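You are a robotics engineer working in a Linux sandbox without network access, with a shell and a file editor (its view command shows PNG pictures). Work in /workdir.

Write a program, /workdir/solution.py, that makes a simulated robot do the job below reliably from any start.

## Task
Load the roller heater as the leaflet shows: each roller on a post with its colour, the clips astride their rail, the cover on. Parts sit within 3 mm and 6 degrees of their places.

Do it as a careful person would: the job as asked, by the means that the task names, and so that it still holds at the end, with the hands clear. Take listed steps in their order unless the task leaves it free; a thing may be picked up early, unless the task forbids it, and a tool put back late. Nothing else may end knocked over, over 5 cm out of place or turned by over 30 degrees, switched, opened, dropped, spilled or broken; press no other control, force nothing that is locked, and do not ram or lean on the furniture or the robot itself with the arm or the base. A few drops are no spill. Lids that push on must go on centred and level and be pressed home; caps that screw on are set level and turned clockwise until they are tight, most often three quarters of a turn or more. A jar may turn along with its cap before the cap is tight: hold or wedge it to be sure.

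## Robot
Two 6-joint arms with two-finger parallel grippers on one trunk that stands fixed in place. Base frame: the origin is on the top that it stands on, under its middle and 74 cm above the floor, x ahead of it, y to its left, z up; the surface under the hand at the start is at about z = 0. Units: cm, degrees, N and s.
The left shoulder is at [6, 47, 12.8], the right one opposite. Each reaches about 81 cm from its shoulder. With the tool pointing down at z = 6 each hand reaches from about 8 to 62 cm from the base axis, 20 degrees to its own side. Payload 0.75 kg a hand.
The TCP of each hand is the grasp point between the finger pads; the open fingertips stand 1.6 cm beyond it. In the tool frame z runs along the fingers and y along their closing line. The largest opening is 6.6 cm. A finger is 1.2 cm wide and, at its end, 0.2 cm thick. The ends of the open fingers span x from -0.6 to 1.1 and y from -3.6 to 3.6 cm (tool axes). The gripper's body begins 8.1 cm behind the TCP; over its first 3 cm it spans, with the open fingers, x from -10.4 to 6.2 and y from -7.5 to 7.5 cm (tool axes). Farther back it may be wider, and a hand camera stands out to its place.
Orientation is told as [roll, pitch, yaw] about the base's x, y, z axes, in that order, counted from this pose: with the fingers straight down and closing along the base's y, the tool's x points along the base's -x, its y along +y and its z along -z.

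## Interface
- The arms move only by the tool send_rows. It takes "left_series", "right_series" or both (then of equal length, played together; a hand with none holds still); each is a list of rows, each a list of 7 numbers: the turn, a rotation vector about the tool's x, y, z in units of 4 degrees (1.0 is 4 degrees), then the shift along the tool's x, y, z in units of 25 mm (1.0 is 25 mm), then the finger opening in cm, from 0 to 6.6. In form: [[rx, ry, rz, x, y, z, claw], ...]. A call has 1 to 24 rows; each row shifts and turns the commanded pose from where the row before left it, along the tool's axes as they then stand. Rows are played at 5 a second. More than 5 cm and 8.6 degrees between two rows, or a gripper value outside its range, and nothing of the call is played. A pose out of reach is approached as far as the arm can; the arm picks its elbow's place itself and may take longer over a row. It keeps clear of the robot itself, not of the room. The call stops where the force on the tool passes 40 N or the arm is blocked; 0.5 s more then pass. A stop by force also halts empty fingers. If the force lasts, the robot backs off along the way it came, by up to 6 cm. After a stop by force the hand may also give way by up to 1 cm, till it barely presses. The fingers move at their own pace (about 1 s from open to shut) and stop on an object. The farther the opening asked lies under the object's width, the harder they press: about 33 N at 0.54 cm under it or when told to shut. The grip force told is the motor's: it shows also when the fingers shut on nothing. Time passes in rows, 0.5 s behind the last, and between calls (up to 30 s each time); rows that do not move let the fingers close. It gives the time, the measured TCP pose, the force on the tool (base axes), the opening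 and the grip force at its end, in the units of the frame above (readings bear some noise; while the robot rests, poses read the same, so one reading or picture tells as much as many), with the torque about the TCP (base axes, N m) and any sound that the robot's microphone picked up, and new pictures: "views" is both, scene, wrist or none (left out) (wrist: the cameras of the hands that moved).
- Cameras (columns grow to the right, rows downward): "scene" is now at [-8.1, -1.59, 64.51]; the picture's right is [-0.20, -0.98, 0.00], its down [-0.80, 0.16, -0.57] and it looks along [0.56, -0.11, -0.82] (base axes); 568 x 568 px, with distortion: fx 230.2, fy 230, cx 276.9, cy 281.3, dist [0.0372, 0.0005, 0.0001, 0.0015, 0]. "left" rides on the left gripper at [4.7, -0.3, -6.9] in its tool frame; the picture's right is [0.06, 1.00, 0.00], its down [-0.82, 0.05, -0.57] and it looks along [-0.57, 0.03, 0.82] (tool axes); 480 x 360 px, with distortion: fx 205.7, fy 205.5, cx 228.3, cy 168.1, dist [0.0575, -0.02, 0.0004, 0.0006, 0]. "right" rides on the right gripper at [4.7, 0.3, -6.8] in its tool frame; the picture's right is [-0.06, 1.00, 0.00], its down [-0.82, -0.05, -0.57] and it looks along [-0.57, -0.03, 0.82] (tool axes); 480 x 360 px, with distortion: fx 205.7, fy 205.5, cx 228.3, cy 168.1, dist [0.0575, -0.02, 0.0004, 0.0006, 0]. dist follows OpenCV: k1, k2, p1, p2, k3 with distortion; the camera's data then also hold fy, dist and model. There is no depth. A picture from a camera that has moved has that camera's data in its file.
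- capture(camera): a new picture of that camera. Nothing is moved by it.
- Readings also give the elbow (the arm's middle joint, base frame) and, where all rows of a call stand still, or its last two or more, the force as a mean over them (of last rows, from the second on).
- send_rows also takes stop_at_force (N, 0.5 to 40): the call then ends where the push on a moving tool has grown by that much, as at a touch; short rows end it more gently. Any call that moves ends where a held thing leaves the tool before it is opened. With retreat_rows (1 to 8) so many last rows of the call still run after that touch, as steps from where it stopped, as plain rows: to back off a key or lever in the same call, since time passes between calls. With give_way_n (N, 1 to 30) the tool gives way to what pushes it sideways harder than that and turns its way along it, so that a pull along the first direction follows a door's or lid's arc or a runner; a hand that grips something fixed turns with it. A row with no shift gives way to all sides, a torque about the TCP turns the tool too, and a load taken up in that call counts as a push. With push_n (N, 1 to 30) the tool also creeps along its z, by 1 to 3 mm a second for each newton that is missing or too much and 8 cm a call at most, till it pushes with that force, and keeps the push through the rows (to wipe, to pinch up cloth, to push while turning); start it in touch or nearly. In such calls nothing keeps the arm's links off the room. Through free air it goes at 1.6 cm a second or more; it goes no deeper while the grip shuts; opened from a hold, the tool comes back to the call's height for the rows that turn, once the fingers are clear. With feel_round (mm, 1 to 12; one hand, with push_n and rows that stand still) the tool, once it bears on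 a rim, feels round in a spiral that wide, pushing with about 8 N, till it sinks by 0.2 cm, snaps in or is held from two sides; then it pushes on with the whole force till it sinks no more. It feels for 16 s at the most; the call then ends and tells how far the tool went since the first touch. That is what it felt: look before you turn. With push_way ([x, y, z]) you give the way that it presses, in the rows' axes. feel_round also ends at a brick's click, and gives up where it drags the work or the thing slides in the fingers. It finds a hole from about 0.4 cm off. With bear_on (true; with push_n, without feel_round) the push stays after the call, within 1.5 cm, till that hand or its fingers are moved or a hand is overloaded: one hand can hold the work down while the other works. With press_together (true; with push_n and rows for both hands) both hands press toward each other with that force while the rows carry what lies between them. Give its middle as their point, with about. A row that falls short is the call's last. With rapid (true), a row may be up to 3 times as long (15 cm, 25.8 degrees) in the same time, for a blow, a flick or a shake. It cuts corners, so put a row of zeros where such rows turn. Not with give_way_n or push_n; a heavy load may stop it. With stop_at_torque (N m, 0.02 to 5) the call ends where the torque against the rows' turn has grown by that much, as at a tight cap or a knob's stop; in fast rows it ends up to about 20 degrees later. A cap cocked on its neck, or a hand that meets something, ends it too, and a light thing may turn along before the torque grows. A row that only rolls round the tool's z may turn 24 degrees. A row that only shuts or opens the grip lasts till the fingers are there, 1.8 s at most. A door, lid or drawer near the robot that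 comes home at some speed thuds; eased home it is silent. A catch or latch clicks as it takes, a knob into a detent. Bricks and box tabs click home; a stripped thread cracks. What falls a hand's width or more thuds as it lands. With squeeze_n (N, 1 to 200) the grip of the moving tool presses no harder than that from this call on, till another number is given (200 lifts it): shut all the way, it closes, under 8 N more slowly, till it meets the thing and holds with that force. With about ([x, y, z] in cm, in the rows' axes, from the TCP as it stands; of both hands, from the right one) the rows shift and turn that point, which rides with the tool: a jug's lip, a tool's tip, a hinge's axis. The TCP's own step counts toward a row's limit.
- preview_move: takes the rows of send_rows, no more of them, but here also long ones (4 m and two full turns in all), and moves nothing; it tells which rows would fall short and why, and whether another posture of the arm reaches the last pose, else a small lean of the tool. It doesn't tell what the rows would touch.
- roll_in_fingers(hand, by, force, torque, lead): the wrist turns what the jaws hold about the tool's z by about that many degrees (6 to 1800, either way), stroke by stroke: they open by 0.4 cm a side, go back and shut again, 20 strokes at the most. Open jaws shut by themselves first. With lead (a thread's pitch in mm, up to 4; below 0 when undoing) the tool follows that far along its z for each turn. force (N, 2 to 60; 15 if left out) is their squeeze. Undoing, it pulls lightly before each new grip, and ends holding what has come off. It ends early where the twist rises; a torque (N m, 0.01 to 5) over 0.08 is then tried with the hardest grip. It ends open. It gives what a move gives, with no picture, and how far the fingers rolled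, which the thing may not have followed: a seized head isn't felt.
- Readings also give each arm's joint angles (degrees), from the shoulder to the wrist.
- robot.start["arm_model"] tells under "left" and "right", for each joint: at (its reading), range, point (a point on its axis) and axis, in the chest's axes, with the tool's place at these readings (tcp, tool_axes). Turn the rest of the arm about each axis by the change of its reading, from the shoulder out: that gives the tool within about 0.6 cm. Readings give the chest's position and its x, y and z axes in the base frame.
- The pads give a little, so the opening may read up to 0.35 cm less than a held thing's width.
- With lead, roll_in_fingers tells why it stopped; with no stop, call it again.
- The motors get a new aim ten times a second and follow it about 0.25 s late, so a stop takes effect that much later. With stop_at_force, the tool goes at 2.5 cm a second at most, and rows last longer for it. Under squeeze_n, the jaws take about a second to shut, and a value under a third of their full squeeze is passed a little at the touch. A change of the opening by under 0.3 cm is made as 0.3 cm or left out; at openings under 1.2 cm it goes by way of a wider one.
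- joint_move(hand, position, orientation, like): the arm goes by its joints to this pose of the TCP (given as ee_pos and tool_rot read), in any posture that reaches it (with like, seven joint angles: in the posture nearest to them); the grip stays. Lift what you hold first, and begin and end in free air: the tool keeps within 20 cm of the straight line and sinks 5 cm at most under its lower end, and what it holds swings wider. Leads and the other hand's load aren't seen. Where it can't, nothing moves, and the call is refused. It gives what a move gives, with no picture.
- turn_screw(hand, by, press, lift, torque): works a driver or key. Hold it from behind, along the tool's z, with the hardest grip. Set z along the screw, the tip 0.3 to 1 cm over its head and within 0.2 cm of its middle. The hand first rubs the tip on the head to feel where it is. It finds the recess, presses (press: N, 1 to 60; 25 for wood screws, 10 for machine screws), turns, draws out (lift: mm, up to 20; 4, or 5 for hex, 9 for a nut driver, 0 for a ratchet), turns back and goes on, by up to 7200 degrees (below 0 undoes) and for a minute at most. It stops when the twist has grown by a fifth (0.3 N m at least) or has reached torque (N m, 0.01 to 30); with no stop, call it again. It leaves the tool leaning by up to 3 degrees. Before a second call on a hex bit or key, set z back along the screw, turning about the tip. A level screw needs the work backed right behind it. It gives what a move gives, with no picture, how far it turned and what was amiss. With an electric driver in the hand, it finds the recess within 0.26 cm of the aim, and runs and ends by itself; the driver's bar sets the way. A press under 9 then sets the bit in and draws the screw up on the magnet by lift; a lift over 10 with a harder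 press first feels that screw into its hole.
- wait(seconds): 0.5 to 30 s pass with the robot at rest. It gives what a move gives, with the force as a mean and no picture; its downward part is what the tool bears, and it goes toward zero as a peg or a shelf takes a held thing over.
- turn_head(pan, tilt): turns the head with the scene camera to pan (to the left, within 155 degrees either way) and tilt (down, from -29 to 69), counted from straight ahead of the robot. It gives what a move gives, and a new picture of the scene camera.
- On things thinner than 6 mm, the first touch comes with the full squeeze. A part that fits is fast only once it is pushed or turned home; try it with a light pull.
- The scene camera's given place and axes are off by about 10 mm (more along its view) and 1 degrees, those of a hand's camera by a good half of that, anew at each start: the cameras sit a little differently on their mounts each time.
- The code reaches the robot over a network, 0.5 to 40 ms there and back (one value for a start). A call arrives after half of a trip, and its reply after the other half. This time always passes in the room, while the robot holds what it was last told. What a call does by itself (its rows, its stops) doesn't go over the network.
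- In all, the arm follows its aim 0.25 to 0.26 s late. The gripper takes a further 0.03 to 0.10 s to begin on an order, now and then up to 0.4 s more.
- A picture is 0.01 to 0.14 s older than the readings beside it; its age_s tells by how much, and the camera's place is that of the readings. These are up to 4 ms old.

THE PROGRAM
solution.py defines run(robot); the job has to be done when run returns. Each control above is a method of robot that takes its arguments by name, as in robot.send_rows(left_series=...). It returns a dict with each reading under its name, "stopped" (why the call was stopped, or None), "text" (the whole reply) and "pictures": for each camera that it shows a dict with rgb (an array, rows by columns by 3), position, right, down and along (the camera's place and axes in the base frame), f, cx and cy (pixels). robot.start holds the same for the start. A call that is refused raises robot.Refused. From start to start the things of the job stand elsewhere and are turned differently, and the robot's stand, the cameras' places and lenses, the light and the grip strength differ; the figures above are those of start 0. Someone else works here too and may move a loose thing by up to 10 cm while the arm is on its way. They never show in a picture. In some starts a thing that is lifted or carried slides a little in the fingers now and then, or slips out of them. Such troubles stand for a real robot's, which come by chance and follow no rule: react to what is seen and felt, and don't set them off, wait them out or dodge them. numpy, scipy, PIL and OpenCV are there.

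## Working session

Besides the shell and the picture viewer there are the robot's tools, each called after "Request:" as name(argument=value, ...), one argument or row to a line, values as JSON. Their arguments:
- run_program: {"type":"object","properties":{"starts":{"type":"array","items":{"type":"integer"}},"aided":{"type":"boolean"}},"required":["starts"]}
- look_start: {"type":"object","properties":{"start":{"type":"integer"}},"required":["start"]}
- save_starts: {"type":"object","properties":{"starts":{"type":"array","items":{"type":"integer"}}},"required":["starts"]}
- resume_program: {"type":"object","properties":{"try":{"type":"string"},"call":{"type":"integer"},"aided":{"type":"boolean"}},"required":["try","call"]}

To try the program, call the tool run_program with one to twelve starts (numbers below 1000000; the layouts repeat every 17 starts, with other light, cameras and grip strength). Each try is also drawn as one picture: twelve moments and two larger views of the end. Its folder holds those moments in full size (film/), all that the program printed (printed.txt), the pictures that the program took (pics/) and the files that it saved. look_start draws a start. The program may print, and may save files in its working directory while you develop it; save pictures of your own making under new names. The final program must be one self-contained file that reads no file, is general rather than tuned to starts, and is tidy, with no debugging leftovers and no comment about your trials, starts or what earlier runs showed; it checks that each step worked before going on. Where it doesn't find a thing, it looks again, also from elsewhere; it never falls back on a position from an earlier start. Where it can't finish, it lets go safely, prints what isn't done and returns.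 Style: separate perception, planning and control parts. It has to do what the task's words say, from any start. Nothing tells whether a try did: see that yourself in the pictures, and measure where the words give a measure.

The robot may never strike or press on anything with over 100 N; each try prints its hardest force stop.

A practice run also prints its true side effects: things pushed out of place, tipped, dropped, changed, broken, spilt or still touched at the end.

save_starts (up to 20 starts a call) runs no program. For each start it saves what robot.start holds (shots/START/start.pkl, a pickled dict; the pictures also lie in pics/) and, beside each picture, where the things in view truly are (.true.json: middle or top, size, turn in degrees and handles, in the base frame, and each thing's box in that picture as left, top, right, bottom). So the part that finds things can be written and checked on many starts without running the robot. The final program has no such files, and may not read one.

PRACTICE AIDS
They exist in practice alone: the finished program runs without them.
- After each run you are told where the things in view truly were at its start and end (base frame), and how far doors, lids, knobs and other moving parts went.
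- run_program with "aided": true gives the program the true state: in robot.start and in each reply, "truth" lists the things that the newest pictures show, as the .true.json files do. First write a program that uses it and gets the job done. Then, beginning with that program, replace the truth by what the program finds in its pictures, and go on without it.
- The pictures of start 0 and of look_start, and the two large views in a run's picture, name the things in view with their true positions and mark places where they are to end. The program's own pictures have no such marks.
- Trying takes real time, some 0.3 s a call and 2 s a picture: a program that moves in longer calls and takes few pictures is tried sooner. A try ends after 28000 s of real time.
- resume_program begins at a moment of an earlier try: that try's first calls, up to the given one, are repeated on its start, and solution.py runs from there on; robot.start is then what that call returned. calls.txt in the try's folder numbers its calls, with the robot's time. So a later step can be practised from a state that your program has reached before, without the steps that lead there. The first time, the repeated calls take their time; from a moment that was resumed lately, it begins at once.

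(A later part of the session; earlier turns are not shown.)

Request:
run_program(
  starts=[128,129,130,131,132,133,134,135,136],
)

```text
start 128: the program ran to its end; ended at 1098 s after 893 calls; force stops 0; side effects: none; picture: runs/045_start128/film.png
truly, at the start (base frame, cm): roller heater middle [24.3, -14.8, 4.8], turned 9.0 degrees; large roller middle [47.7, 24.7, 3.7], turned -102.0 degrees; large roller middle [27.3, 3.9, 3.1], turned 96.0 degrees; large roller middle [27.9, 19.7, 3.7], turned -7.0 degrees; large roller middle [28.1, 28.4, 3.7], turned -102.0 degrees; medium roller middle [46.0, 16.4, 3.7], turned -102.0 degrees; medium roller middle [37.5, 26.9, 3.7], turned -102.0 degrees; medium roller middle [31.5, -1.5, 3.1], turned 16.0 degrees; small roller middle [43.7, 10.1, 3.7], turned -129.0 degrees; small roller middle [42.6, 21.7, 3.7], turned -98.0 degrees; small roller middle [40.0, 0.6, 3.1], turned -27.0 degrees; roller clip middle [24.1, -31.8, 2.5], turned -125.0 degrees; roller clip middle [32.0, -37.5, 2.5], turned -153.0 degrees; roller clip middle [19.2, -54.2, 1.9], turned -88.0 degrees; roller clip middle [24.9, -41.9, 2.5], turned -11.0 degrees; clear roller cover middle [43.4, -42.5, 5.7], turned -90.0 degrees
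truly, at the end (base frame, cm): roller heater middle [24.4, -14.8, 4.8], turned 9.0 degrees; large roller middle [28.6, -10.5, 8.1], turned 169.0 degrees; large roller middle [13.8, -12.9, 8.1], turned 67.0 degrees; large roller middle [23.7, -11.3, 8.1], turned -51.0 degrees; large roller middle [18.7, -12.1, 8.1], turned -153.0 degrees; medium roller middle [18.3, -19.6, 8.1], turned -164.0 degrees; medium roller middle [22.1, -19.0, 8.1], turned -112.0 degrees; medium roller middle [14.6, -20.2, 8.1], turned 46.0 degrees; small roller middle [31.6, -17.4, 8.1], turned 140.0 degrees; small roller middle [25.5, -18.4, 8.1], turned 171.0 degrees; small roller middle [28.5, -18.0, 8.1], turned -26.0 degrees; roller clip middle [34.0, -8.7, 6.9], turned 9.0 degrees; roller clip middle [35.4, -17.5, 6.9], turned 9.0 degrees; roller clip middle [34.9, -14.5, 6.9], turned -170.0 degrees; roller clip middle [34.5, -11.6, 6.9], turned 9.0 degrees; clear roller cover middle [24.3, -14.8, 9.4], turned 9.0 degrees
calls 893 | 101 SETBACK a large purple roller is not where it was

start 129: the program ran to its end; ended at 809 s after 728 calls; force stops 0; side effects: none; picture: runs/045_start129/film.png
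truly, at the start (base frame, cm): roller heater middle [30.2, 1.6, 4.8], turned -8.0 degrees; large roller middle [43.3, 37.4, 3.7], turned -42.0 degrees; large roller middle [33.6, 22.6, 3.7], turned -46.0 degrees; large roller middle [32.8, 29.0, 3.7], turned -90.0 degrees; large roller middle [26.3, 36.5, 3.7], turned -90.0 degrees; medium roller middle [45.1, 25.7, 3.7], turned -139.0 degrees; medium roller middle [35.8, 37.0, 3.7], turned -90.0 degrees; medium roller middle [23.3, 20.9, 3.7], turned -53.0 degrees; small roller middle [50.4, 43.4, 3.1], turned 75.0 degrees; small roller middle [44.9, 31.9, 3.7], turned 80.0 degrees; small roller middle [28.2, 25.9, 3.7], turned -108.0 degrees; roller clip middle [32.4, -23.0, 2.5], turned 100.0 degrees; roller clip middle [41.5, -13.7, 1.9], turned 147.0 degrees; roller clip middle [26.8, -35.5, 2.5], turned -90.0 degrees; roller clip middle [18.4, -43.4, 1.9], turned -9.0 degrees; clear roller cover middle [43.4, -32.5, 5.7], turned -90.0 degrees
truly, at the end (base frame, cm): roller heater middle [30.2, 1.6, 4.8], turned -8.0 degrees; large roller middle [35.5, 4.3, 8.1], turned -30.0 degrees; large roller middle [30.5, 5.1, 8.1], turned -94.0 degrees; large roller middle [25.5, 5.8, 8.1], turned -118.0 degrees; large roller middle [20.6, 6.5, 8.1], turned -158.0 degrees; medium roller middle [22.9, -1.2, 8.1], turned -87.0 degrees; medium roller middle [19.2, -0.7, 8.1], turned -169.0 degrees; medium roller middle [26.7, -1.8, 8.1], turned -61.0 degrees; small roller middle [30.1, -2.3, 8.1], turned 68.0 degrees; small roller middle [36.4, -3.1, 8.1], turned 54.0 degrees; small roller middle [33.3, -2.7, 8.1], turned -99.0 degrees; roller clip middle [41.1, 4.7, 6.9], turned 172.0 degrees; roller clip middle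 [39.9, -4.2, 7.0], turned 172.0 degrees; roller clip middle [40.7, 1.7, 6.9], turned -8.0 degrees; roller clip middle [40.3, -1.4, 6.9], turned 173.0 degrees; clear roller cover middle [30.2, 1.7, 9.4], turned 172.0 degrees
calls 728 | 473 SETBACK a clip has moved | 546 SETBACK the clip has shifted in the hand

start 130: the program ran to its end; ended at 821 s after 711 calls; force stops 0; side effects: none; picture: runs/045_start130/film.png
truly, at the start (base frame, cm): roller heater middle [29.2, -11.1, 4.8], turned -86.0 degrees; large roller middle [45.2, 18.1, 3.7], turned -29.0 degrees; large roller middle [39.8, 11.0, 3.7], turned -90.0 degrees; large roller middle [30.4, 17.0, 3.7], turned -57.0 degrees; large roller middle [26.3, 26.5, 3.7], turned -90.0 degrees; medium roller middle [40.6, 25.0, 3.7], turned -151.0 degrees; medium roller middle [35.8, 27.0, 3.7], turned -90.0 degrees; medium roller middle [24.1, 19.1, 3.7], turned -136.0 degrees; small roller middle [49.1, 10.9, 3.7], turned -159.0 degrees; small roller middle [45.8, 25.5, 3.7], turned -102.0 degrees; small roller middle [32.7, 11.2, 3.7], turned -90.0 degrees; roller clip middle [30.1, -30.2, 2.5], turned -33.0 degrees; roller clip middle [33.1, -40.6, 2.5], turned -126.0 degrees; roller clip middle [26.8, -45.5, 2.5], turned -90.0 degrees; roller clip middle [26.8, -51.5, 2.5], turned -90.0 degrees; clear roller cover middle [43.4, -42.5, 5.7], turned -90.0 degrees
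truly, at the end (base frame, cm): roller heater middle [29.2, -10.9, 4.8], turned -86.0 degrees; large roller middle [32.0, -0.5, 8.1], turned -20.0 degrees; large roller middle [33.0, -15.5, 8.1], turned -97.0 degrees; large roller middle [32.3, -5.5, 8.1], turned -73.0 degrees; large roller middle [32.6, -10.4, 8.1], turned -97.0 degrees; medium roller middle [25.2, -8.2, 8.1], turned 162.0 degrees; medium roller middle [24.7, -0.6, 8.1], turned -147.0 degrees; medium roller middle [25.0, -4.4, 8.1], turned -113.0 degrees; small roller middle [25.8, -17.9, 8.1], turned 151.0 degrees; small roller middle [25.4, -11.7, 8.1], turned -159.0 degrees; small roller middle [25.7, -14.7, 8.1], turned -97.0 degrees; roller clip middle [31.5, -21.2, 6.9], turned -86.0 degrees; roller clip middle [25.4, -21.6, 7.2], turned -87.0 degrees; roller clip middle [34.5, -21.0, 7.0], turned -87.0 degrees; roller clip middle [28.5, -21.4, 7.0], turned -86.0 degrees; clear roller cover middle [29.2, -10.9, 9.4], turned -86.0 degrees
calls 711 | 187 SETBACK the heater is not where it was

start 131: the program ran to its end; ended at 940 s after 811 calls; force stops 0; side effects: none; picture: runs/045_start131/film.png
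truly, at the start (base frame, cm): roller heater middle [31.4, -14.7, 4.8], turned -16.0 degrees; large roller middle [46.6, 20.3, 3.7], turned 117.0 degrees; large roller middle [39.8, 11.0, 3.7], turned -90.0 degrees; large roller middle [24.7, 16.2, 3.7], turned 64.0 degrees; large roller middle [26.3, 26.5, 3.7], turned -90.0 degrees; medium roller middle [31.7, 20.1, 3.7], turned 99.0 degrees; medium roller middle [35.8, 27.0, 3.7], turned -90.0 degrees; medium roller middle [30.4, 14.1, 3.7], turned -27.0 degrees; small roller middle [52.7, 13.7, 3.1], turned 106.0 degrees; small roller middle [39.8, 20.0, 3.7], turned -90.0 degrees; small roller middle [33.9, 8.3, 3.7], turned -6.0 degrees; roller clip middle [31.8, -34.4, 2.5], turned 107.0 degrees; roller clip middle [22.7, -37.9, 2.5], turned 171.0 degrees; roller clip middle [26.2, -45.0, 2.5], turned -92.0 degrees; roller clip middle [26.5, -53.9, 2.5], turned 70.0 degrees; clear roller cover middle [42.9, -42.4, 5.7], turned -92.0 degrees
truly, at the end (base frame, cm): roller heater middle [31.1, -14.3, 4.8], turned -16.0 degrees; large roller middle [31.9, -11.0, 8.1], turned 70.0 degrees; large roller middle [22.3, -8.1, 8.1], turned -87.0 degrees; large roller middle [36.7, -12.3, 8.1], turned 8.0 degrees; large roller middle [27.2, -9.6, 8.1], turned -81.0 degrees; medium roller middle [23.5, -16.0, 8.1], turned -18.0 degrees; medium roller middle [19.9, -15.1, 8.1], turned -125.0 degrees; medium roller middle [27.1, -17.2, 8.1], turned -34.0 degrees; small roller middle [30.5, -18.1, 8.1], turned -61.0 degrees; small roller middle [33.5, -18.9, 8.1], turned 114.0 degrees; small roller middle [36.5, -19.8, 8.1], turned -43.0 degrees; roller clip middle [41.6, -15.7, 6.9], turned 165.0 degrees; roller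 clip middle [42.4, -12.8, 6.9], turned 164.0 degrees; roller clip middle [40.7, -18.6, 6.9], turned -16.0 degrees; roller clip middle [39.9, -21.4, 7.0], turned 163.0 degrees; clear roller cover middle [31.1, -14.3, 9.4], turned 164.0 degrees
calls 811 | 642 SETBACK a clip has moved

start 132: the program ran to its end; ended at 1255 s after 975 calls; force stops 0; side effects: none; picture: runs/045_start132/film.png
truly, at the start (base frame, cm): roller heater middle [32.7, 0.8, 4.8], turned 148.0 degrees; large roller middle [46.1, 33.2, 3.7], turned -39.0 degrees; large roller middle [40.3, 22.5, 3.7], turned 6.0 degrees; large roller middle [32.8, 29.0, 3.7], turned -90.0 degrees; large roller middle [26.3, 36.5, 3.7], turned -90.0 degrees; medium roller middle [49.4, 26.3, 3.7], turned 44.0 degrees; medium roller middle [35.8, 37.0, 3.7], turned -90.0 degrees; medium roller middle [24.3, 18.0, 3.7], turned -179.0 degrees; small roller middle [40.8, 40.3, 3.7], turned -95.0 degrees; small roller middle [47.0, 18.6, 3.7], turned 167.0 degrees; small roller middle [23.3, 26.2, 3.7], turned -173.0 degrees; roller clip middle [25.7, -26.4, 2.5], turned -2.0 degrees; roller clip middle [33.3, -21.5, 2.5], turned 4.0 degrees; roller clip middle [26.9, -33.9, 2.5], turned -94.0 degrees; roller clip middle [23.9, -42.9, 2.5], turned -45.0 degrees; clear roller cover middle [43.4, -32.5, 5.7], turned -90.0 degrees
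truly, at the end (base frame, cm): roller heater middle [32.7, 0.8, 4.8], turned 147.0 degrees; large roller middle [31.0, -2.2, 8.1], turned -40.0 degrees; large roller middle [26.8, 0.5, 8.1], turned -37.0 degrees; large roller middle [39.4, -7.6, 8.1], turned 131.0 degrees; large roller middle [35.2, -4.9, 8.1], turned 180.0 degrees; medium roller middle [40.5, 0.3, 8.1], turned 11.0 degrees; medium roller middle [37.2, 2.4, 8.1], turned -173.0 degrees; medium roller middle [43.7, -1.6, 8.1], turned -175.0 degrees; small roller middle [34.4, 4.2, 8.1], turned -115.0 degrees; small roller middle [29.1, 7.6, 8.1], turned 176.0 degrees; small roller middle [31.7, 5.9, 8.1], turned 164.0 degrees; roller clip middle [21.6, 2.7, 7.0], turned -33.0 degrees; roller clip middle [23.2, 5.3, 7.0], turned 147.0 degrees; roller clip middle [24.8, 7.7, 6.9], turned 147.0 degrees; roller clip middle [26.3, 10.2, 6.9], turned -33.0 degrees; clear roller cover middle [32.8, 0.8, 9.4], turned -33.0 degrees
calls 975 | 479 SETBACK a clip is not where it was | 492 SETBACK a clip has moved | 621 SETBACK a clip is not where it was | 631 SETBACK no hand can bring the next part to its place | 651 SETBACK a clip is not where it was | 661 SETBACK no hand can bring the next part to its place | 681 SETBACK a clip is not where it was | 691 SETBACK no hand can bring the next part to its place | 738 SETBACK a clip has moved

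start 133: the program ran to its end; ended at 924 s after 803 calls; force stops 1, the hardest at 40 N; side effects: none; picture: runs/045_start133/film.png
truly, at the start (base frame, cm): roller heater middle [32.8, -2.8, 4.8], turned -2.0 degrees; large roller middle [46.3, 33.7, 3.7], turned 19.0 degrees; large roller middle [40.1, 23.0, 3.7], turned 22.0 degrees; large roller middle [38.6, 11.7, 3.1], turned -163.0 degrees; large roller middle [26.3, 36.5, 3.7], turned -90.0 degrees; medium roller middle [46.4, 25.7, 3.7], turned 14.0 degrees; medium roller middle [35.8, 37.0, 3.7], turned -90.0 degrees; medium roller middle [33.0, 11.8, 3.1], turned -91.0 degrees; small roller middle [46.4, 18.0, 3.7], turned -173.0 degrees; small roller middle [39.8, 30.0, 3.7], turned -90.0 degrees; small roller middle [32.7, 21.2, 3.7], turned -90.0 degrees; roller clip middle [23.6, -22.9, 2.5], turned 165.0 degrees; roller clip middle [32.7, -21.6, 2.5], turned -151.0 degrees; roller clip middle [26.8, -35.5, 2.5], turned -90.0 degrees; roller clip middle [24.3, -39.8, 2.5], turned 144.0 degrees; clear roller cover middle [43.4, -32.5, 5.7], turned -90.0 degrees
truly, at the end (base frame, cm): roller heater middle [32.9, -2.6, 4.8], turned -1.0 degrees; large roller middle [32.9, 0.9, 8.1], turned -73.0 degrees; large roller middle [37.9, 0.7, 8.1], turned 52.0 degrees; large roller middle [27.9, 1.0, 8.1], turned -153.0 degrees; large roller middle [22.9, 1.1, 8.1], turned -151.0 degrees; medium roller middle [22.3, -6.2, 8.1], turned 14.0 degrees; medium roller middle [29.9, -6.3, 8.1], turned -122.0 degrees; medium roller middle [26.1, -6.2, 8.1], turned -72.0 degrees; small roller middle [36.5, -6.5, 8.1], turned -178.0 degrees; small roller middle [39.6, -6.6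, 8.1], turned -121.0 degrees; small roller middle [33.4, -6.4, 8.1], turned -68.0 degrees; roller clip middle [43.4, 1.6, 6.9], turned 179.0 degrees; roller clip middle [43.2, -7.3, 7.0], turned 179.0 degrees; roller clip middle [43.3, -4.3, 6.9], turned -1.0 degrees; roller clip middle [43.4, -1.4, 7.0], turned 179.0 degrees; clear roller cover middle [33.0, -2.6, 9.4], turned 179.0 degrees
calls 803 | 414 SETBACK a clip has moved | 678 SETBACK the right arm stopped short: stopped (right hand): the force on the tool passe

start 134: the program ran to its end; ended at 704 s after 673 calls; force stops 0; side effects: none; picture: runs/045_start134/film.png
truly, at the start (base frame, cm): roller heater middle [29.2, -0.3, 4.8], turned -91.0 degrees; large roller middle [47.0, 38.6, 3.7], turned 67.0 degrees; large roller middle [41.8, 13.5, 3.1], turned 60.0 degrees; large roller middle [32.8, 29.0, 3.7], turned -90.0 degrees; large roller middle [26.3, 36.5, 3.7], turned -90.0 degrees; medium roller middle [47.9, 31.4, 3.7], turned -173.0 degrees; medium roller middle [35.8, 37.0, 3.7], turned -90.0 degrees; medium roller middle [27.7, 28.4, 3.7], turned 161.0 degrees; small roller middle [47.1, 20.8, 3.7], turned -90.0 degrees; small roller middle [41.1, 34.3, 3.7], turned -129.0 degrees; small roller middle [24.7, 21.3, 3.7], turned 133.0 degrees; roller clip middle [23.4, -20.8, 2.5], turned 63.0 degrees; roller clip middle [30.9, -24.0, 2.5], turned -105.0 degrees; roller clip middle [26.8, -35.5, 2.5], turned -90.0 degrees; roller clip middle [26.8, -41.5, 2.5], turned -90.0 degrees; clear roller cover middle [43.4, -32.5, 5.7], turned -90.0 degrees
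truly, at the end (base frame, cm): roller heater middle [29.2, -0.3, 4.8], turned -91.0 degrees; large roller middle [32.6, -5.1, 8.1], turned -6.0 degrees; large roller middle [32.8, 4.9, 8.1], turned 9.0 degrees; large roller middle [32.7, -0.2, 8.1], turned -117.0 degrees; large roller middle [32.8, 9.9, 8.1], turned -77.0 degrees; medium roller middle [25.5, 6.5, 8.1], turned 126.0 degrees; medium roller middle [25.6, 10.4, 8.1], turned -72.0 degrees; medium roller middle [25.4, 2.7, 8.1], turned -160.0 degrees; small roller middle [25.3, -7.0, 8.1], turned -145.0 degrees; small roller middle [25.4, -3.8, 8.1], turned 132.0 degrees; small roller middle [25.4, -0.7, 8.1], turned 103.0 degrees; roller clip middle [27.5, -10.7, 6.9], turned 89.0 degrees; roller clip middle [24.6, -10.6, 7.0], turned -92.0 degrees; roller clip middle [33.5, -10.7, 6.9], turned -91.0 degrees; roller clip middle [30.6, -10.7, 6.9], turned -91.0 degrees; clear roller cover middle [29.1, -0.4, 9.4], turned -91.0 degrees
calls 673 | 473 SETBACK a clip has moved

start 135: the program ran to its end; ended at 764 s after 691 calls; force stops 0; side effects: none; picture: runs/045_start135/film.png
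truly, at the start (base frame, cm): roller heater middle [30.2, -9.8, 4.8], turned -93.0 degrees; large roller middle [43.5, 24.3, 3.7], turned 24.0 degrees; large roller middle [40.6, 8.5, 3.7], turned 5.0 degrees; large roller middle [31.6, 16.4, 3.7], turned 72.0 degrees; large roller middle [26.3, 26.5, 3.7], turned -90.0 degrees; medium roller middle [24.5, 21.4, 3.7], turned 117.0 degrees; medium roller middle [35.8, 27.0, 3.7], turned -90.0 degrees; medium roller middle [23.7, 15.1, 3.7], turned -77.0 degrees; small roller middle [49.6, 9.2, 3.7], turned 80.0 degrees; small roller middle [42.0, 15.9, 3.7], turned 147.0 degrees; small roller middle [35.9, 11.3, 3.7], turned 165.0 degrees; roller clip middle [32.0, -35.7, 2.5], turned 108.0 degrees; roller clip middle [32.0, -40.7, 2.5], turned -94.0 degrees; roller clip middle [25.2, -47.6, 2.5], turned 111.0 degrees; roller clip middle [24.5, -53.3, 2.5], turned -77.0 degrees; clear roller cover middle [42.7, -42.3, 5.7], turned -93.0 degrees
truly, at the end (base frame, cm): roller heater middle [30.1, -9.7, 4.8], turned -93.0 degrees; large roller middle [33.6, -9.6, 8.1], turned -17.0 degrees; large roller middle [33.3, -14.7, 8.1], turned -29.0 degrees; large roller middle [33.9, -4.6, 8.1], turned 85.0 degrees; large roller middle [34.2, 0.3, 8.1], turned -76.0 degrees; medium roller middle [26.5, -6.5, 8.1], turned 133.0 degrees; medium roller middle [27.0, 1.1, 8.1], turned -74.0 degrees; medium roller middle [26.7, -2.6, 8.1], turned -100.0 degrees; small roller middle [26.3, -9.9, 8.1], turned -17.0 degrees; small roller middle [26.1, -13.1, 8.1], turned 117.0 degrees; small roller middle [25.9, -16.2, 8.1], turned 162.0 degrees; roller clip middle [25.1, -19.8, 7.2], turned 87.0 degrees; roller clip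 middle [31.1, -20.1, 6.9], turned -92.0 degrees; roller clip middle [34.2, -20.3, 7.0], turned 86.0 degrees; roller clip middle [28.1, -19.9, 6.9], turned 86.0 degrees; clear roller cover middle [30.1, -9.7, 9.4], turned -93.0 degrees
calls 691 | 439 SETBACK a clip has moved

start 136: the program ran to its end; ended at 993 s after 815 calls; force stops 0; side effects: none; picture: runs/045_start136/film.png
truly, at the start (base frame, cm): roller heater middle [23.9, -9.5, 4.8], turned 87.0 degrees; large roller middle [48.6, 26.2, 3.7], turned 151.0 degrees; large roller middle [38.9, 1.2, 3.1], turned -33.0 degrees; large roller middle [32.8, 19.0, 3.7], turned -90.0 degrees; large roller middle [26.3, 26.5, 3.7], turned -90.0 degrees; medium roller middle [47.5, 16.0, 3.7], turned 78.0 degrees; medium roller middle [35.8, 27.0, 3.7], turned -90.0 degrees; medium roller middle [28.5, 11.0, 3.7], turned 177.0 degrees; small roller middle [39.6, 22.2, 3.7], turned -90.0 degrees; small roller middle [26.9, 21.9, 3.7], turned -180.0 degrees; small roller middle [28.1, 17.5, 3.7], turned -15.0 degrees; roller clip middle [29.8, -33.5, 2.5], turned -94.0 degrees; roller clip middle [30.5, -39.8, 2.5], turned 21.0 degrees; roller clip middle [26.8, -45.5, 2.5], turned -90.0 degrees; roller clip middle [26.8, -51.5, 2.5], turned -90.0 degrees; clear roller cover middle [43.4, -42.5, 5.7], turned -90.0 degrees
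truly, at the end (base frame, cm): roller heater middle [23.9, -9.5, 4.8], turned 87.0 degrees; large roller middle [20.6, -4.5, 8.1], turned 103.0 degrees; large roller middle [20.0, -19.5, 8.1], turned -10.0 degrees; large roller middle [20.4, -9.5, 8.1], turned -143.0 degrees; large roller middle [20.2, -14.4, 8.1], turned -104.0 degrees; medium roller middle [27.2, -20.2, 8.1], turned 11.0 degrees; medium roller middle [27.4, -16.4, 8.1], turned -170.0 degrees; medium roller middle [27.6, -12.6, 8.1], turned -165.0 degrees; small roller middle [27.7, -9.1, 8.1], turned -122.0 degrees; small roller middle [27.8, -6.0, 8.1], turned 177.0 degrees; small roller middle [28.0, -2.9, 8.1], turned -62.0 degrees; roller clip middle [26.0, 0.8, 6.9], turned -93.0 degrees; roller clip middle [23.0, 1.0, 6.9], turned -93.0 degrees; roller clip middle [28.9, 0.7, 6.9], turned -92.0 degrees; roller clip middle [20.0, 1.1, 6.9], turned -92.0 degrees; clear roller cover middle [23.9, -9.5, 9.4], turned -93.0 degrees
calls 815 | 50 SETBACK a large purple roller is not where it was | 77 SETBACK the right arm stopped short: stopped in row 7 (right hand): the held thing left | 258 SETBACK the right arm stopped short: stopped in row 10 (right hand): the held thing le
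```

```bash
cd /workdir && wc -l src/*.py && cat src/90_job.py
```

```text
   164 src/10_geometry.py
    99 src/20_shape.py
   204 src/30_things.py
   186 src/40_view.py
    57 src/45_search.py
   236 src/50_find.py
    71 src/55_calib.py
   137 src/60_table.py
   299 src/70_plan.py
   248 src/80_arm.py
   502 src/90_job.py
  2203 total
FINGERTIP = np.array([0.3, 0.0, 1.75])
MOST_REPAIRS = 7  # how often a part that doesn't sit home is set right
DECK_POINTS = np.array(list(itertools.product(np.arange(-13, 13.1, 0.5), np.arange(-7, 7.1, 0.5), [DECK_TOP])))


class Scout:
    """Moves the cameras about to find the heater and the parts, one hand over the table at a time."""

    def __init__(self, robot, table):
        self.robot, self.table, self.out = robot, table, set(HANDS)
        self.arms = {hand: Arm(robot, hand) for hand in HANDS}
        self.models = {hand: arm.model for hand, arm in self.arms.items()}
        self.calibrated, self.heater_lost = False, False

    def park(self, hand):
        arm = self.arms[hand]
        arm.rise(CARRY, FINGERTIP)
        arm.travel(tool_pose((24, 45 * SIDE[hand], 26)))
        self.out.discard(hand)

    def park_both(self):
        for hand in sorted(self.out):
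            self.park(hand)

    def take_turn(self, hand):
        for other in self.out - {hand}:
            self.park(other)
        self.out.add(hand)
        return self.arms[hand]

    def look(self, arm):
        view = arm.look()
        if self.calibrated:
            self.table.bare += wood_votes(view, CELLS)
        return view

    def look_from(self, hand, tool):
        arm = self.take_turn(hand)
        arm.opening = FULLY_OPEN
        arm.travel(tool)
        return self.look(arm)

    # ---- The heater ----

    def locate_heater(self):
        """Find the heater with the head's camera, the hands out of the way."""
        self.park_both()
        for pan, tilt in ((0, 58), (-20, 52), (20, 52), (0, 45)):
            picture = self.robot.turn_head(pan=pan, tilt=tilt)["pictures"]["scene"]
            fit = find_heater(View(picture, read_camera_pose(picture), SCENE_DOUBT), self.table.loaded)
            if fit:
                self.table.heater = on_table(fit.pose)
                return
        raise Setback("the heater is not to be seen")

    def regain_heater(self):
        """Find the heater with the head's camera, then closely with that of an empty hand."""
        self.locate_heater()
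        table = self.table
        for hand in (hand for hand in HANDS if not table.hold or hand != table.hold.hand):
            for tool in heater_vantages(self.models[hand], table.heater, 3):
                fit = find_heater(self.look_from(hand, tool), table.loaded, table.heater, 5, 15)
                if fit:
                    table.heater, self.heater_lost = on_table(fit.pose), False
                    return
        raise Setback("the hands' cameras did not find the heater")

    def calibrate(self):
        """Learn where the cameras sit and how far the joints' readings are off, from views of the heater."""
        table, sightings = self.table, []
        self.locate_heater()
        for hand, arm in self.arms.items():
            arm.model.reset()
            arm.goal = arm.tool
            arm.settle()
            if not arm.model.fit_mount(self.robot.start["pictures"][hand], self.robot.start[hand + "_gripper_width"]):
                arm.model.fit_mount(arm.picture(), arm.width)
        for hand in HANDS:
            for tool in heater_vantages(self.models[hand], table.heater, 6):
                fit = find_heater_askew(self.look_from(hand, tool), table.loaded, table.heater)
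                if fit:
                    sightings.append((hand, self.arms[hand].q, fit))
        if min(sum(hand == sighting[0] for sighting in sightings) for hand in HANDS) < 4:
            raise Setback("the hands' cameras did not find the heater")
        table.heater, misses = calibrate(self.models, sightings, table.heater)
        for arm in self.arms.values():
            arm.goal, arm.model.doubt = arm.tool, CAMERA_DOUBT
        if misses.max() > 5:
            raise Setback("the views of the heater disagree")
        self.calibrated = True

    def sight_heater(self, view, loaded):
        """Make sure that the heater still is where it was. Returns its pose as this view has it."""
        table, was = self.table, self.table.heater
        fit = fit_heater(view, loaded, was) or find_heater(view, loaded, was, 12, 35)
        if not fit:
            self.heater_lost = True
            raise Setback("the heater is not where it was")
        table.heater = on_table(fit.pose)
        if apart(table.heater, was) > 1.5:
            raise Setback("the heater has moved")
        return fit.pose

    # ---- The parts ----

    def note_standing(self, view):
        table = self.table
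        for kind in table.missing():
            for place, doubt in find_standing(view.without(kind.stuff, table.things()), kind):
                if not table.on_heater(place[:3, 3]):
                    table.note(Part(kind, place, doubt))

    def examine(self, kind, point):
        """Look from several sides for a part that lies any way up near a point. Returns the views."""
        views = [self.look_from(hand, tool) for hand, tool in stations_round(self.models, point)]
        things = self.table.things(self.table.loose)
        place = find_fallen([view.without(kind.stuff, things) for view in views], kind, point, things)
        if place is not None:
            self.table.note(Part(kind, place))
        for view in views:
            self.note_standing(view)
        return views

    def best_lead(self, views, examined):
        """The (kind, point) at which most views show a missing part's colour that nothing known explains."""
        table, leads = self.table, []
        for kind, view in itertools.product(table.missing(), views):
            view = view.without(kind.stuff, table.things(table.loose))
            leads += [(kind, point) for floor in (FOOT, AMONG_POSTS) for point in find_stains(view, kind, floor)
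                      if table.on_heater(point) == (floor == AMONG_POSTS)
                      and all(np.linalg.norm(point - other) > 2.5 for other in examined)]
        return max(leads, key=lambda lead: sum(np.linalg.norm(lead[1] - point) < 3 for _, point in leads), default=None)

    def survey(self):
        """Look over the table, first where a part was lost, until every part that is still needed is known."""
        table, examined = self.table, []
        lost, table.lost = table.lost, None
        views = self.examine(*lost) if lost else []
        for stations in ([], *survey_rounds(self.models)):
            for hand, tool in stations:
                if table.missing():
                    views.append(self.look_from(hand, tool))
                    self.note_standing(views[-1])
            for _ in range(3):
                lead = self.best_lead(views[-8:], examined)
                if lead:
                    examined.append(lead[1])
                    self.examine(*lead)

    def sight_part(self, arm, part, radius, swing):
        """Look at a loose part again and make sure that it still is where it was."""
        view, was = self.look(arm), part.place
        fit = find_part(view, part.kind, was, radius, swing, self.table.things())
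        if not fit:
            self.table.lose(part.kind, was)
            self.note_standing(view)
            raise Setback(f"a {part.kind.name} is not where it was")
        part.seen_at(right_way_up([view], part.kind, fit.pose, 0.6))
        change = inverse(was) @ part.place
        if apart(part.place, was) > 1.0 or change[2, 2] < 0.9 or not part.kind.round and abs(change[0, 0]) < 0.8:
            if fit.score < 0.85:  # a fallen part can look much like a standing one from one side
                self.table.lose(part.kind, part.place)
            raise Setback(f"a {part.kind.name} has moved")

    def sight_hold(self, arm, hold):
        """Look at the part in the hand. Returns the view with that part masked, or None if it isn't recognised."""
        view, was, kind = self.look(arm), hold.grasp, hold.kind
        if arm.width < 0.4:
            raise Setback(f"the {kind.name} has slipped out of the hand")
        fit = find_held(view, kind, arm.tool, was, self.table.things())
        if not fit or abs(arm.width - was.width) > 0.4:
            hold.held_by(was._replace(makeshift=True))
            return None
        hold.held_by(was._replace(tool=inverse(fit.pose) @ arm.tool))
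        if differ(hold.grasp.tool, was.tool, 0.8, 8):
            raise Setback(f"the {kind.name} has shifted in the hand")
        view.mask(apply(fit.pose, kind.shape.points[kind.shape.stuff != CLEAR]), convex=True)
        return view

    def sight_seated(self, view, move, heater=None):
        """The part's pose and the camera's place in the frame of its seat, or None if it isn't to be seen there.

        The heater's pose serves where the view doesn't show the heater well.
        """
        table, kind, loaded = self.table, move.part.kind, self.table.loaded | {move.slot}
        if kind is not COVER:
            fit = fit_heater(view, loaded, table.heater) or find_heater(view, loaded, table.heater, 2, 5)
            heater = fit.pose if fit else heater
        if heater is None:
            return None
        seat = heater @ move.place
        fit = find_seated(view, kind, seat, [(heater_shape(table.loaded), heater)])
        return fit and (inverse(seat) @ fit.pose, apply(inverse(seat), view.eye))

    def sight_from_above(self, move):
        """Look at a seat from where the hand has let go of its part, or else from along the fingers' line."""
        table, arm = self.table, self.take_turn(move.hand)
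        tool = table.heater @ move.place @ move.grasp.tool
        if apart(arm.tool, tool) < 2 and arm.opening > move.grasp.width:
            sighting = self.sight_seated(self.look(arm), move, table.heater)
            if sighting:
                return sighting
        arm.opening = move.grasp.width + RELEASE_MARGIN
        arm.travel(drawn_back(tool, 7.5), move.grasp.pinch)
        view = self.look(arm)
        sighting = self.sight_seated(view, move, table.heater)
        if not sighting and move.part.kind is not COVER:
            self.sight_heater(view, table.loaded)
        return sighting

    def sight_from_aside(self, move):
        """Look across the rail, from where a clip's height and lean show best."""
        for hand, tool in side_stations(self.models, self.table, move.slot, move.hand):
            sighting = self.sight_seated(self.look_from(hand, tool), move)
            if sighting:
                return [sighting]
        return []


class Job:
    """Moves the parts one by one, and takes stock after every step.

    unchecked   the move whose part may be on its seat but has not been seen there yet
    felt        how high over its seat that part was felt to stop
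    attempt     the tool pose that the present step is meant to reach
    faults      what is amiss with parts that could not be set right, by slot
    nudges      how far along the rail, away from the camera, a clip's aim is moved after failed tries, by slot
    """

    def __init__(self, robot):
        self.table, self.troubles = Table(), (Setback, robot.Refused, ValueError)
        self.scout = Scout(robot, self.table)
        self.planner = Planner(self.scout.models, self.table)
        self.unchecked, self.felt, self.attempt = None, None, None
        self.repairs, self.faults, self.nudges = Counter(), {}, Counter()

    # ---- Picking ----

    def grip(self, arm, kind, grasp, place):
        """Come down on a part and close the fingers on it."""
        if arm.lower(place @ grasp.tool, grasp.pinch, way_up=way_up(place @ grasp.tool)) > 0.6:
            raise Setback(f"the fingers did not get down to the {kind.name}")
        arm.set_fingers(0.0)
        if abs(arm.width - grasp.width) > 0.4:
            raise Setback(f"the fingers missed the {kind.name}")
        self.table.hold, self.table.lost = Hold(kind, arm.hand, grasp, place), None

    def lift(self, arm, hold):
        place = arm.tool @ hold.place
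        arm.rise(aloft(hold.kind, place)[2, 3], hold.foot)

    def pick(self, arm, move):
        part, grasp, kind = move.part, move.grasp, move.part.kind
        tool = self.attempt = part.place @ move.pick_turn @ grasp.tool
        over = kind.span(part.place)[1] + 1.0 - apply(tool, FINGERTIP)[2]
        rise = max(CARRY + 1 - apply(tool, FINGERTIP)[2], over + 2)
        arm.opening = grasp.width + PICK_MARGIN
        if tilt_of(tool) > 150:
            arm.travel(roomy(arm.hand, drawn_back(tool, rise)), grasp.pinch)
            self.scout.sight_part(arm, part, 2.0, 12)
        hover = shifted(part.place @ move.pick_turn @ grasp.tool, over * way_up(tool))
        arm.travel(shifted(hover, (rise - over) * Z), grasp.pinch)
        arm.lower(hover, grasp.pinch, within=0.4)
        self.scout.sight_part(arm, part, 1.2, 0)
        self.table.lose(kind, part.place)
        self.grip(arm, kind, grasp, part.place @ move.pick_turn)
        if kind is CLIP and self.table.on_heater(part.middle):
            self.draw_off(arm, self.table.hold)
        else:
            self.lift(arm, self.table.hold)

    # ---- Placing ----

    def let_go(self, arm, margin):
        self.table.hold = None
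        arm.set_fingers(arm.width + margin)
        arm.rise(max(CARRY + 1, apply(arm.tool, FINGERTIP)[2] + 4.5), FINGERTIP)

    def put_down(self, arm, hold, place):
        """Put the held part down on the table."""
        self.attempt = place @ hold.grasp.tool
        arm.travel(aloft(hold.kind, place) @ hold.grasp.tool, hold.foot)
        self.scout.sight_hold(arm, hold)
        arm.lower(shifted(place, 0.6 * Z) @ hold.grasp.tool, hold.foot)
        height = arm.press(shifted(place, -0.6 * Z) @ hold.grasp.tool, hold.foot, 4) - 0.6
        arm.relax()
        if height > (1.0 if place is hold.origin else 0.45):
            self.table.rule_out(place[:3, 3])
            raise Setback(f"something is in the way where the {hold.kind.name} is to be put down")
        self.table.note(Part(hold.kind, arm.tool @ hold.place))
        self.let_go(arm, PICK_MARGIN)

    def aim(self, arm, hold, place):
        """Look at the held part and at the heater. Returns the tool's pose with the part in that place."""
        view = self.scout.sight_hold(arm, hold)
        if not view:
            raise Setback(f"the {hold.kind.name} is not in the hand as it should be")
        if hold.kind is COVER:
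            view.unveil(apply(self.table.heater, DECK_POINTS))
        return self.scout.sight_heater(view, self.table.loaded) @ place @ hold.grasp.tool

    def come_over(self, arm, hold, place):
        """Bring the held part down to a look's distance over its post, rail or deck. Returns the aim from there."""
        home = self.aim(arm, hold, place)
        if hold.kind is CLIP:
            arm.lock(shifted(home, 1.3 * Z), hold.foot)
        arm.lower(shifted(home, (hold.kind.entry + 1.1) * Z), hold.foot, within=0.4)
        return self.aim(arm, hold, place)

    def touch_down(self, arm, hold, home):
        """Go down the rest of the way. A clip stays where its teeth first meet the rail, so it needs the most care."""
        if hold.kind is CLIP:
            arm.lock(arm.tool, hold.foot)
            arm.creep(shifted(home, (CLIP.entry - 0.25) * Z), hold.foot)
        else:
            for height in (0.6, 0.25):
                arm.lower(shifted(home, (hold.kind.entry + height) * Z), hold.foot, within=0.25)

    def enter(self, arm, hold, place):
        """Bring the held part from above onto its post, rail or deck. Returns the tool's pose with the part home."""
        kind = hold.kind
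        for _ in range(4):
            home = self.come_over(arm, hold, place)
            if np.linalg.norm(arm.miss(home, hold.foot)[:2]) < 0.3:
                self.touch_down(arm, hold, home)
                if self.press_to(arm, home, max(kind.entry - 0.9, 0.1), kind.resistance) < 0.35:
                    return home
                arm.relax()
            arm.rise(place[2, 3] + kind.entry + 3, hold.foot)
        raise Setback(f"the {kind.name} does not go into its place")

    def press_to(self, arm, home, height, force):
        """Press the held part down to that height over its seat. Returns the height left."""
        return arm.press(shifted(home, height * Z), self.table.hold.foot, min(force, FIRM))

    def press_home(self, arm, hold, home, extra):
        """Press the held part down until it takes that much more force than it took to slide, and let go."""
        if hold.kind is CLIP:  # it slides in the fingers until their tips bear on its shoulders
            home = shifted(home, (CLIP_SHOULDER - apply(hold.grasp.tool, [TIP_NEAR, TIP_FAR])[:, 2].min()) * Z)
        self.press_to(arm, home, 0.12, FIRM)
        pressed = self.press_to(arm, home, -0.8, max(arm.pushes) + extra) - 0.8
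        arm.relax()
        self.felt = min(pressed, -arm.miss(home, hold.foot)[2])
        self.let_go(arm, RELEASE_MARGIN)

    def seat(self, arm, hold, move):
        seat = self.table.heater @ move.place
        self.attempt = seat @ hold.grasp.tool
        arm.travel(aloft(hold.kind, seat) @ hold.grasp.tool, hold.foot)
        self.unchecked, self.felt = move, None
        aside = overshoot(move.grasp) + self.nudges[move.slot] if hold.kind is CLIP else 0.0
        self.press_home(arm, hold, self.enter(arm, hold, move.place @ upright(0, aside)), hold.kind.press)

    def draw_off(self, arm, hold):
        """Take the held clip off the rail again: once its teeth stand on a divider, no push brings it home.

        That swivels it in the fingers, so it has to be put down and gripped anew before it goes back on.
        """
        start, self.felt = arm.tool, None
        hold.held_by(hold.grasp._replace(makeshift=True))
        clear = shifted(start, (DECK_TOP + CLIP.entry + 0.8 - apply(start, hold.foot)[2]) * Z)
        if arm.rock_up(clear, hold.foot, self.table.heater[:3, 0]) > 0.2:
            arm.press(start, hold.foot, 6)
            arm.relax()
            raise Setback("the clip does not come off its rail")
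        self.unchecked = None
        self.lift(arm, hold)

    def check_seated(self, move):
        """See that the part that was put in last sits home, and set it right if it doesn't."""
        table, kind, sighting = self.table, move.part.kind, self.scout.sight_from_above(move)
        if not sighting:
            self.unchecked = None
            table.lose(kind, table.heater @ move.place)
            raise Setback(f"the {kind.name} is not on its seat")
        sits = merged(kind, [sighting, *(self.scout.sight_from_aside(move) if kind is CLIP else [])], self.felt)
        self.faults.pop(move.slot, None)
        height = max(sits[2, 3], (self.felt or 0) - 0.12)
        if height > 0.23 or tilt_of(sits) > kind.lean:
            self.faults[move.slot] = f"is {height:.1f} cm high and tilted by {tilt_of(sits):.0f} degrees"
        if move.slot not in self.faults or self.repairs[move.slot] == MOST_REPAIRS:
            table.loaded, self.unchecked = table.loaded | {move.slot}, None
        else:
            self.repairs[move.slot] += 1
            self.repair(move, sits)

    def repair(self, move, sits):
        """Press a roller home again; take a clip or the cover off, to be put on anew."""
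        table, kind, arm = self.table, move.part.kind, self.scout.take_turn(move.hand)
        seat = table.heater @ move.place
        if kind is COVER:
            table.loose, self.unchecked = [Part(kind, seat @ sits)], None
            return
        place = seat @ upright(*apply(sits, kind.shape.middle) - kind.shape.middle)
        arm.opening = move.grasp.width + RELEASE_MARGIN
        arm.travel(shifted(place @ move.grasp.tool, 5.5 * Z), move.grasp.pinch)
        self.grip(arm, kind, move.grasp, place)
        if kind is CLIP:
            self.draw_off(arm, table.hold)
            self.nudges[move.slot] -= np.clip(sits[1, 3] - 0.03, -0.07, 0.07)
        else:
            self.press_home(arm, table.hold, seat @ move.grasp.tool, 2 * kind.press)

    # ---- The whole job ----

    def engaged(self, arm, hold):
        """Whether the held part is on its post or rail already."""
        if not self.unchecked:
            return False
        x, y, z = apply(inverse(self.table.heater @ self.unchecked.place) @ arm.tool, hold.foot)
        return np.hypot(x, y) < 1.0 and z < hold.kind.entry - 0.55

    def recover(self):
        """Find out whether a hand still holds its part, and bring the hands up to where they can move freely."""
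        for hand in sorted(self.scout.out):
            arm, hold = self.scout.arms[hand], self.table.hold
            if hold and hold.hand == hand:
                arm.set_fingers(0.0)
                if arm.width < 0.4:
                    self.table.lose(hold.kind, arm.tool @ hold.place, 15)
                elif not self.engaged(arm, hold):
                    self.unchecked = None
                    self.lift(arm, hold)
                    arm.settle()
                    continue
            if arm.opening == 0:
                self.let_go(arm, RELEASE_MARGIN)
            arm.rise(CARRY + 1, FINGERTIP)
            arm.settle()

    def move_a_part(self):
        """Pick up the next part, or place the one that is held."""
        table, move = self.table, self.planner.next_move()
        if not move and not table.hold:
            table.loose = []
            raise Setback("no hand can bring the next part to its place")
        arm = self.scout.take_turn(move.hand if move else table.hold.hand)
        if not table.hold:
            self.pick(arm, move)
        elif move and move.slot is not None:
            self.seat(arm, table.hold, move)
        else:
            self.put_down(arm, table.hold, move.place if move else table.hold.origin)

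    def advance(self):
        """Take the next step."""
        table, scout = self.table, self.scout
        if not scout.calibrated:
            scout.calibrate()
        elif scout.heater_lost:
            scout.regain_heater()
        elif self.unchecked:
            self.check_seated(self.unchecked)
        elif not table.hold and table.missing() and (table.lost or not table.candidates()):
            scout.survey()
            if not table.candidates():
                raise Setback("not found: " + ", ".join(kind.name for kind in table.missing()))
        else:
            self.move_a_part()

    def work(self):
        """Take steps until the heater is loaded or the steps lead nowhere."""
        setbacks, steps, shaken = Counter(), 0, False
        while self.table.open_slots() and steps < 50 and max(setbacks.values(), default=0) < 5:
            done, steps, self.attempt = len(self.table.loaded), steps + 1, None
            try:
                if shaken:
                    self.recover()
                    shaken = False
                self.advance()
            except self.troubles as setback:
                print(setback)
                setbacks[str(setback)] += 1
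                self.table.mishaps += [] if self.attempt is None else [self.attempt]
                shaken = True
            if len(self.table.loaded) > done:
                setbacks, steps = Counter(), 0

    def wind_up(self):
        """Put down what is still held, take the hands clear, and tell what isn't done."""
        for _ in range(4):
            try:
                self.recover()
                hold = self.table.hold
                if hold:
                    self.put_down(self.scout.take_turn(hold.hand), hold, self.planner.refuge(hold))
                self.scout.park_both()
                break
            except self.troubles as setback:
                print(setback)
        for kind, count in self.table.needed().items():
            print(f"not done: {count} x {kind.name} not in place")
        for slot, fault in self.faults.items():
            print(f"not done: a {SLOTS[slot][0].name} {fault}")


def run(robot):
    job = Job(robot)
    try:
        job.work()
    finally:
        job.wind_up()
```

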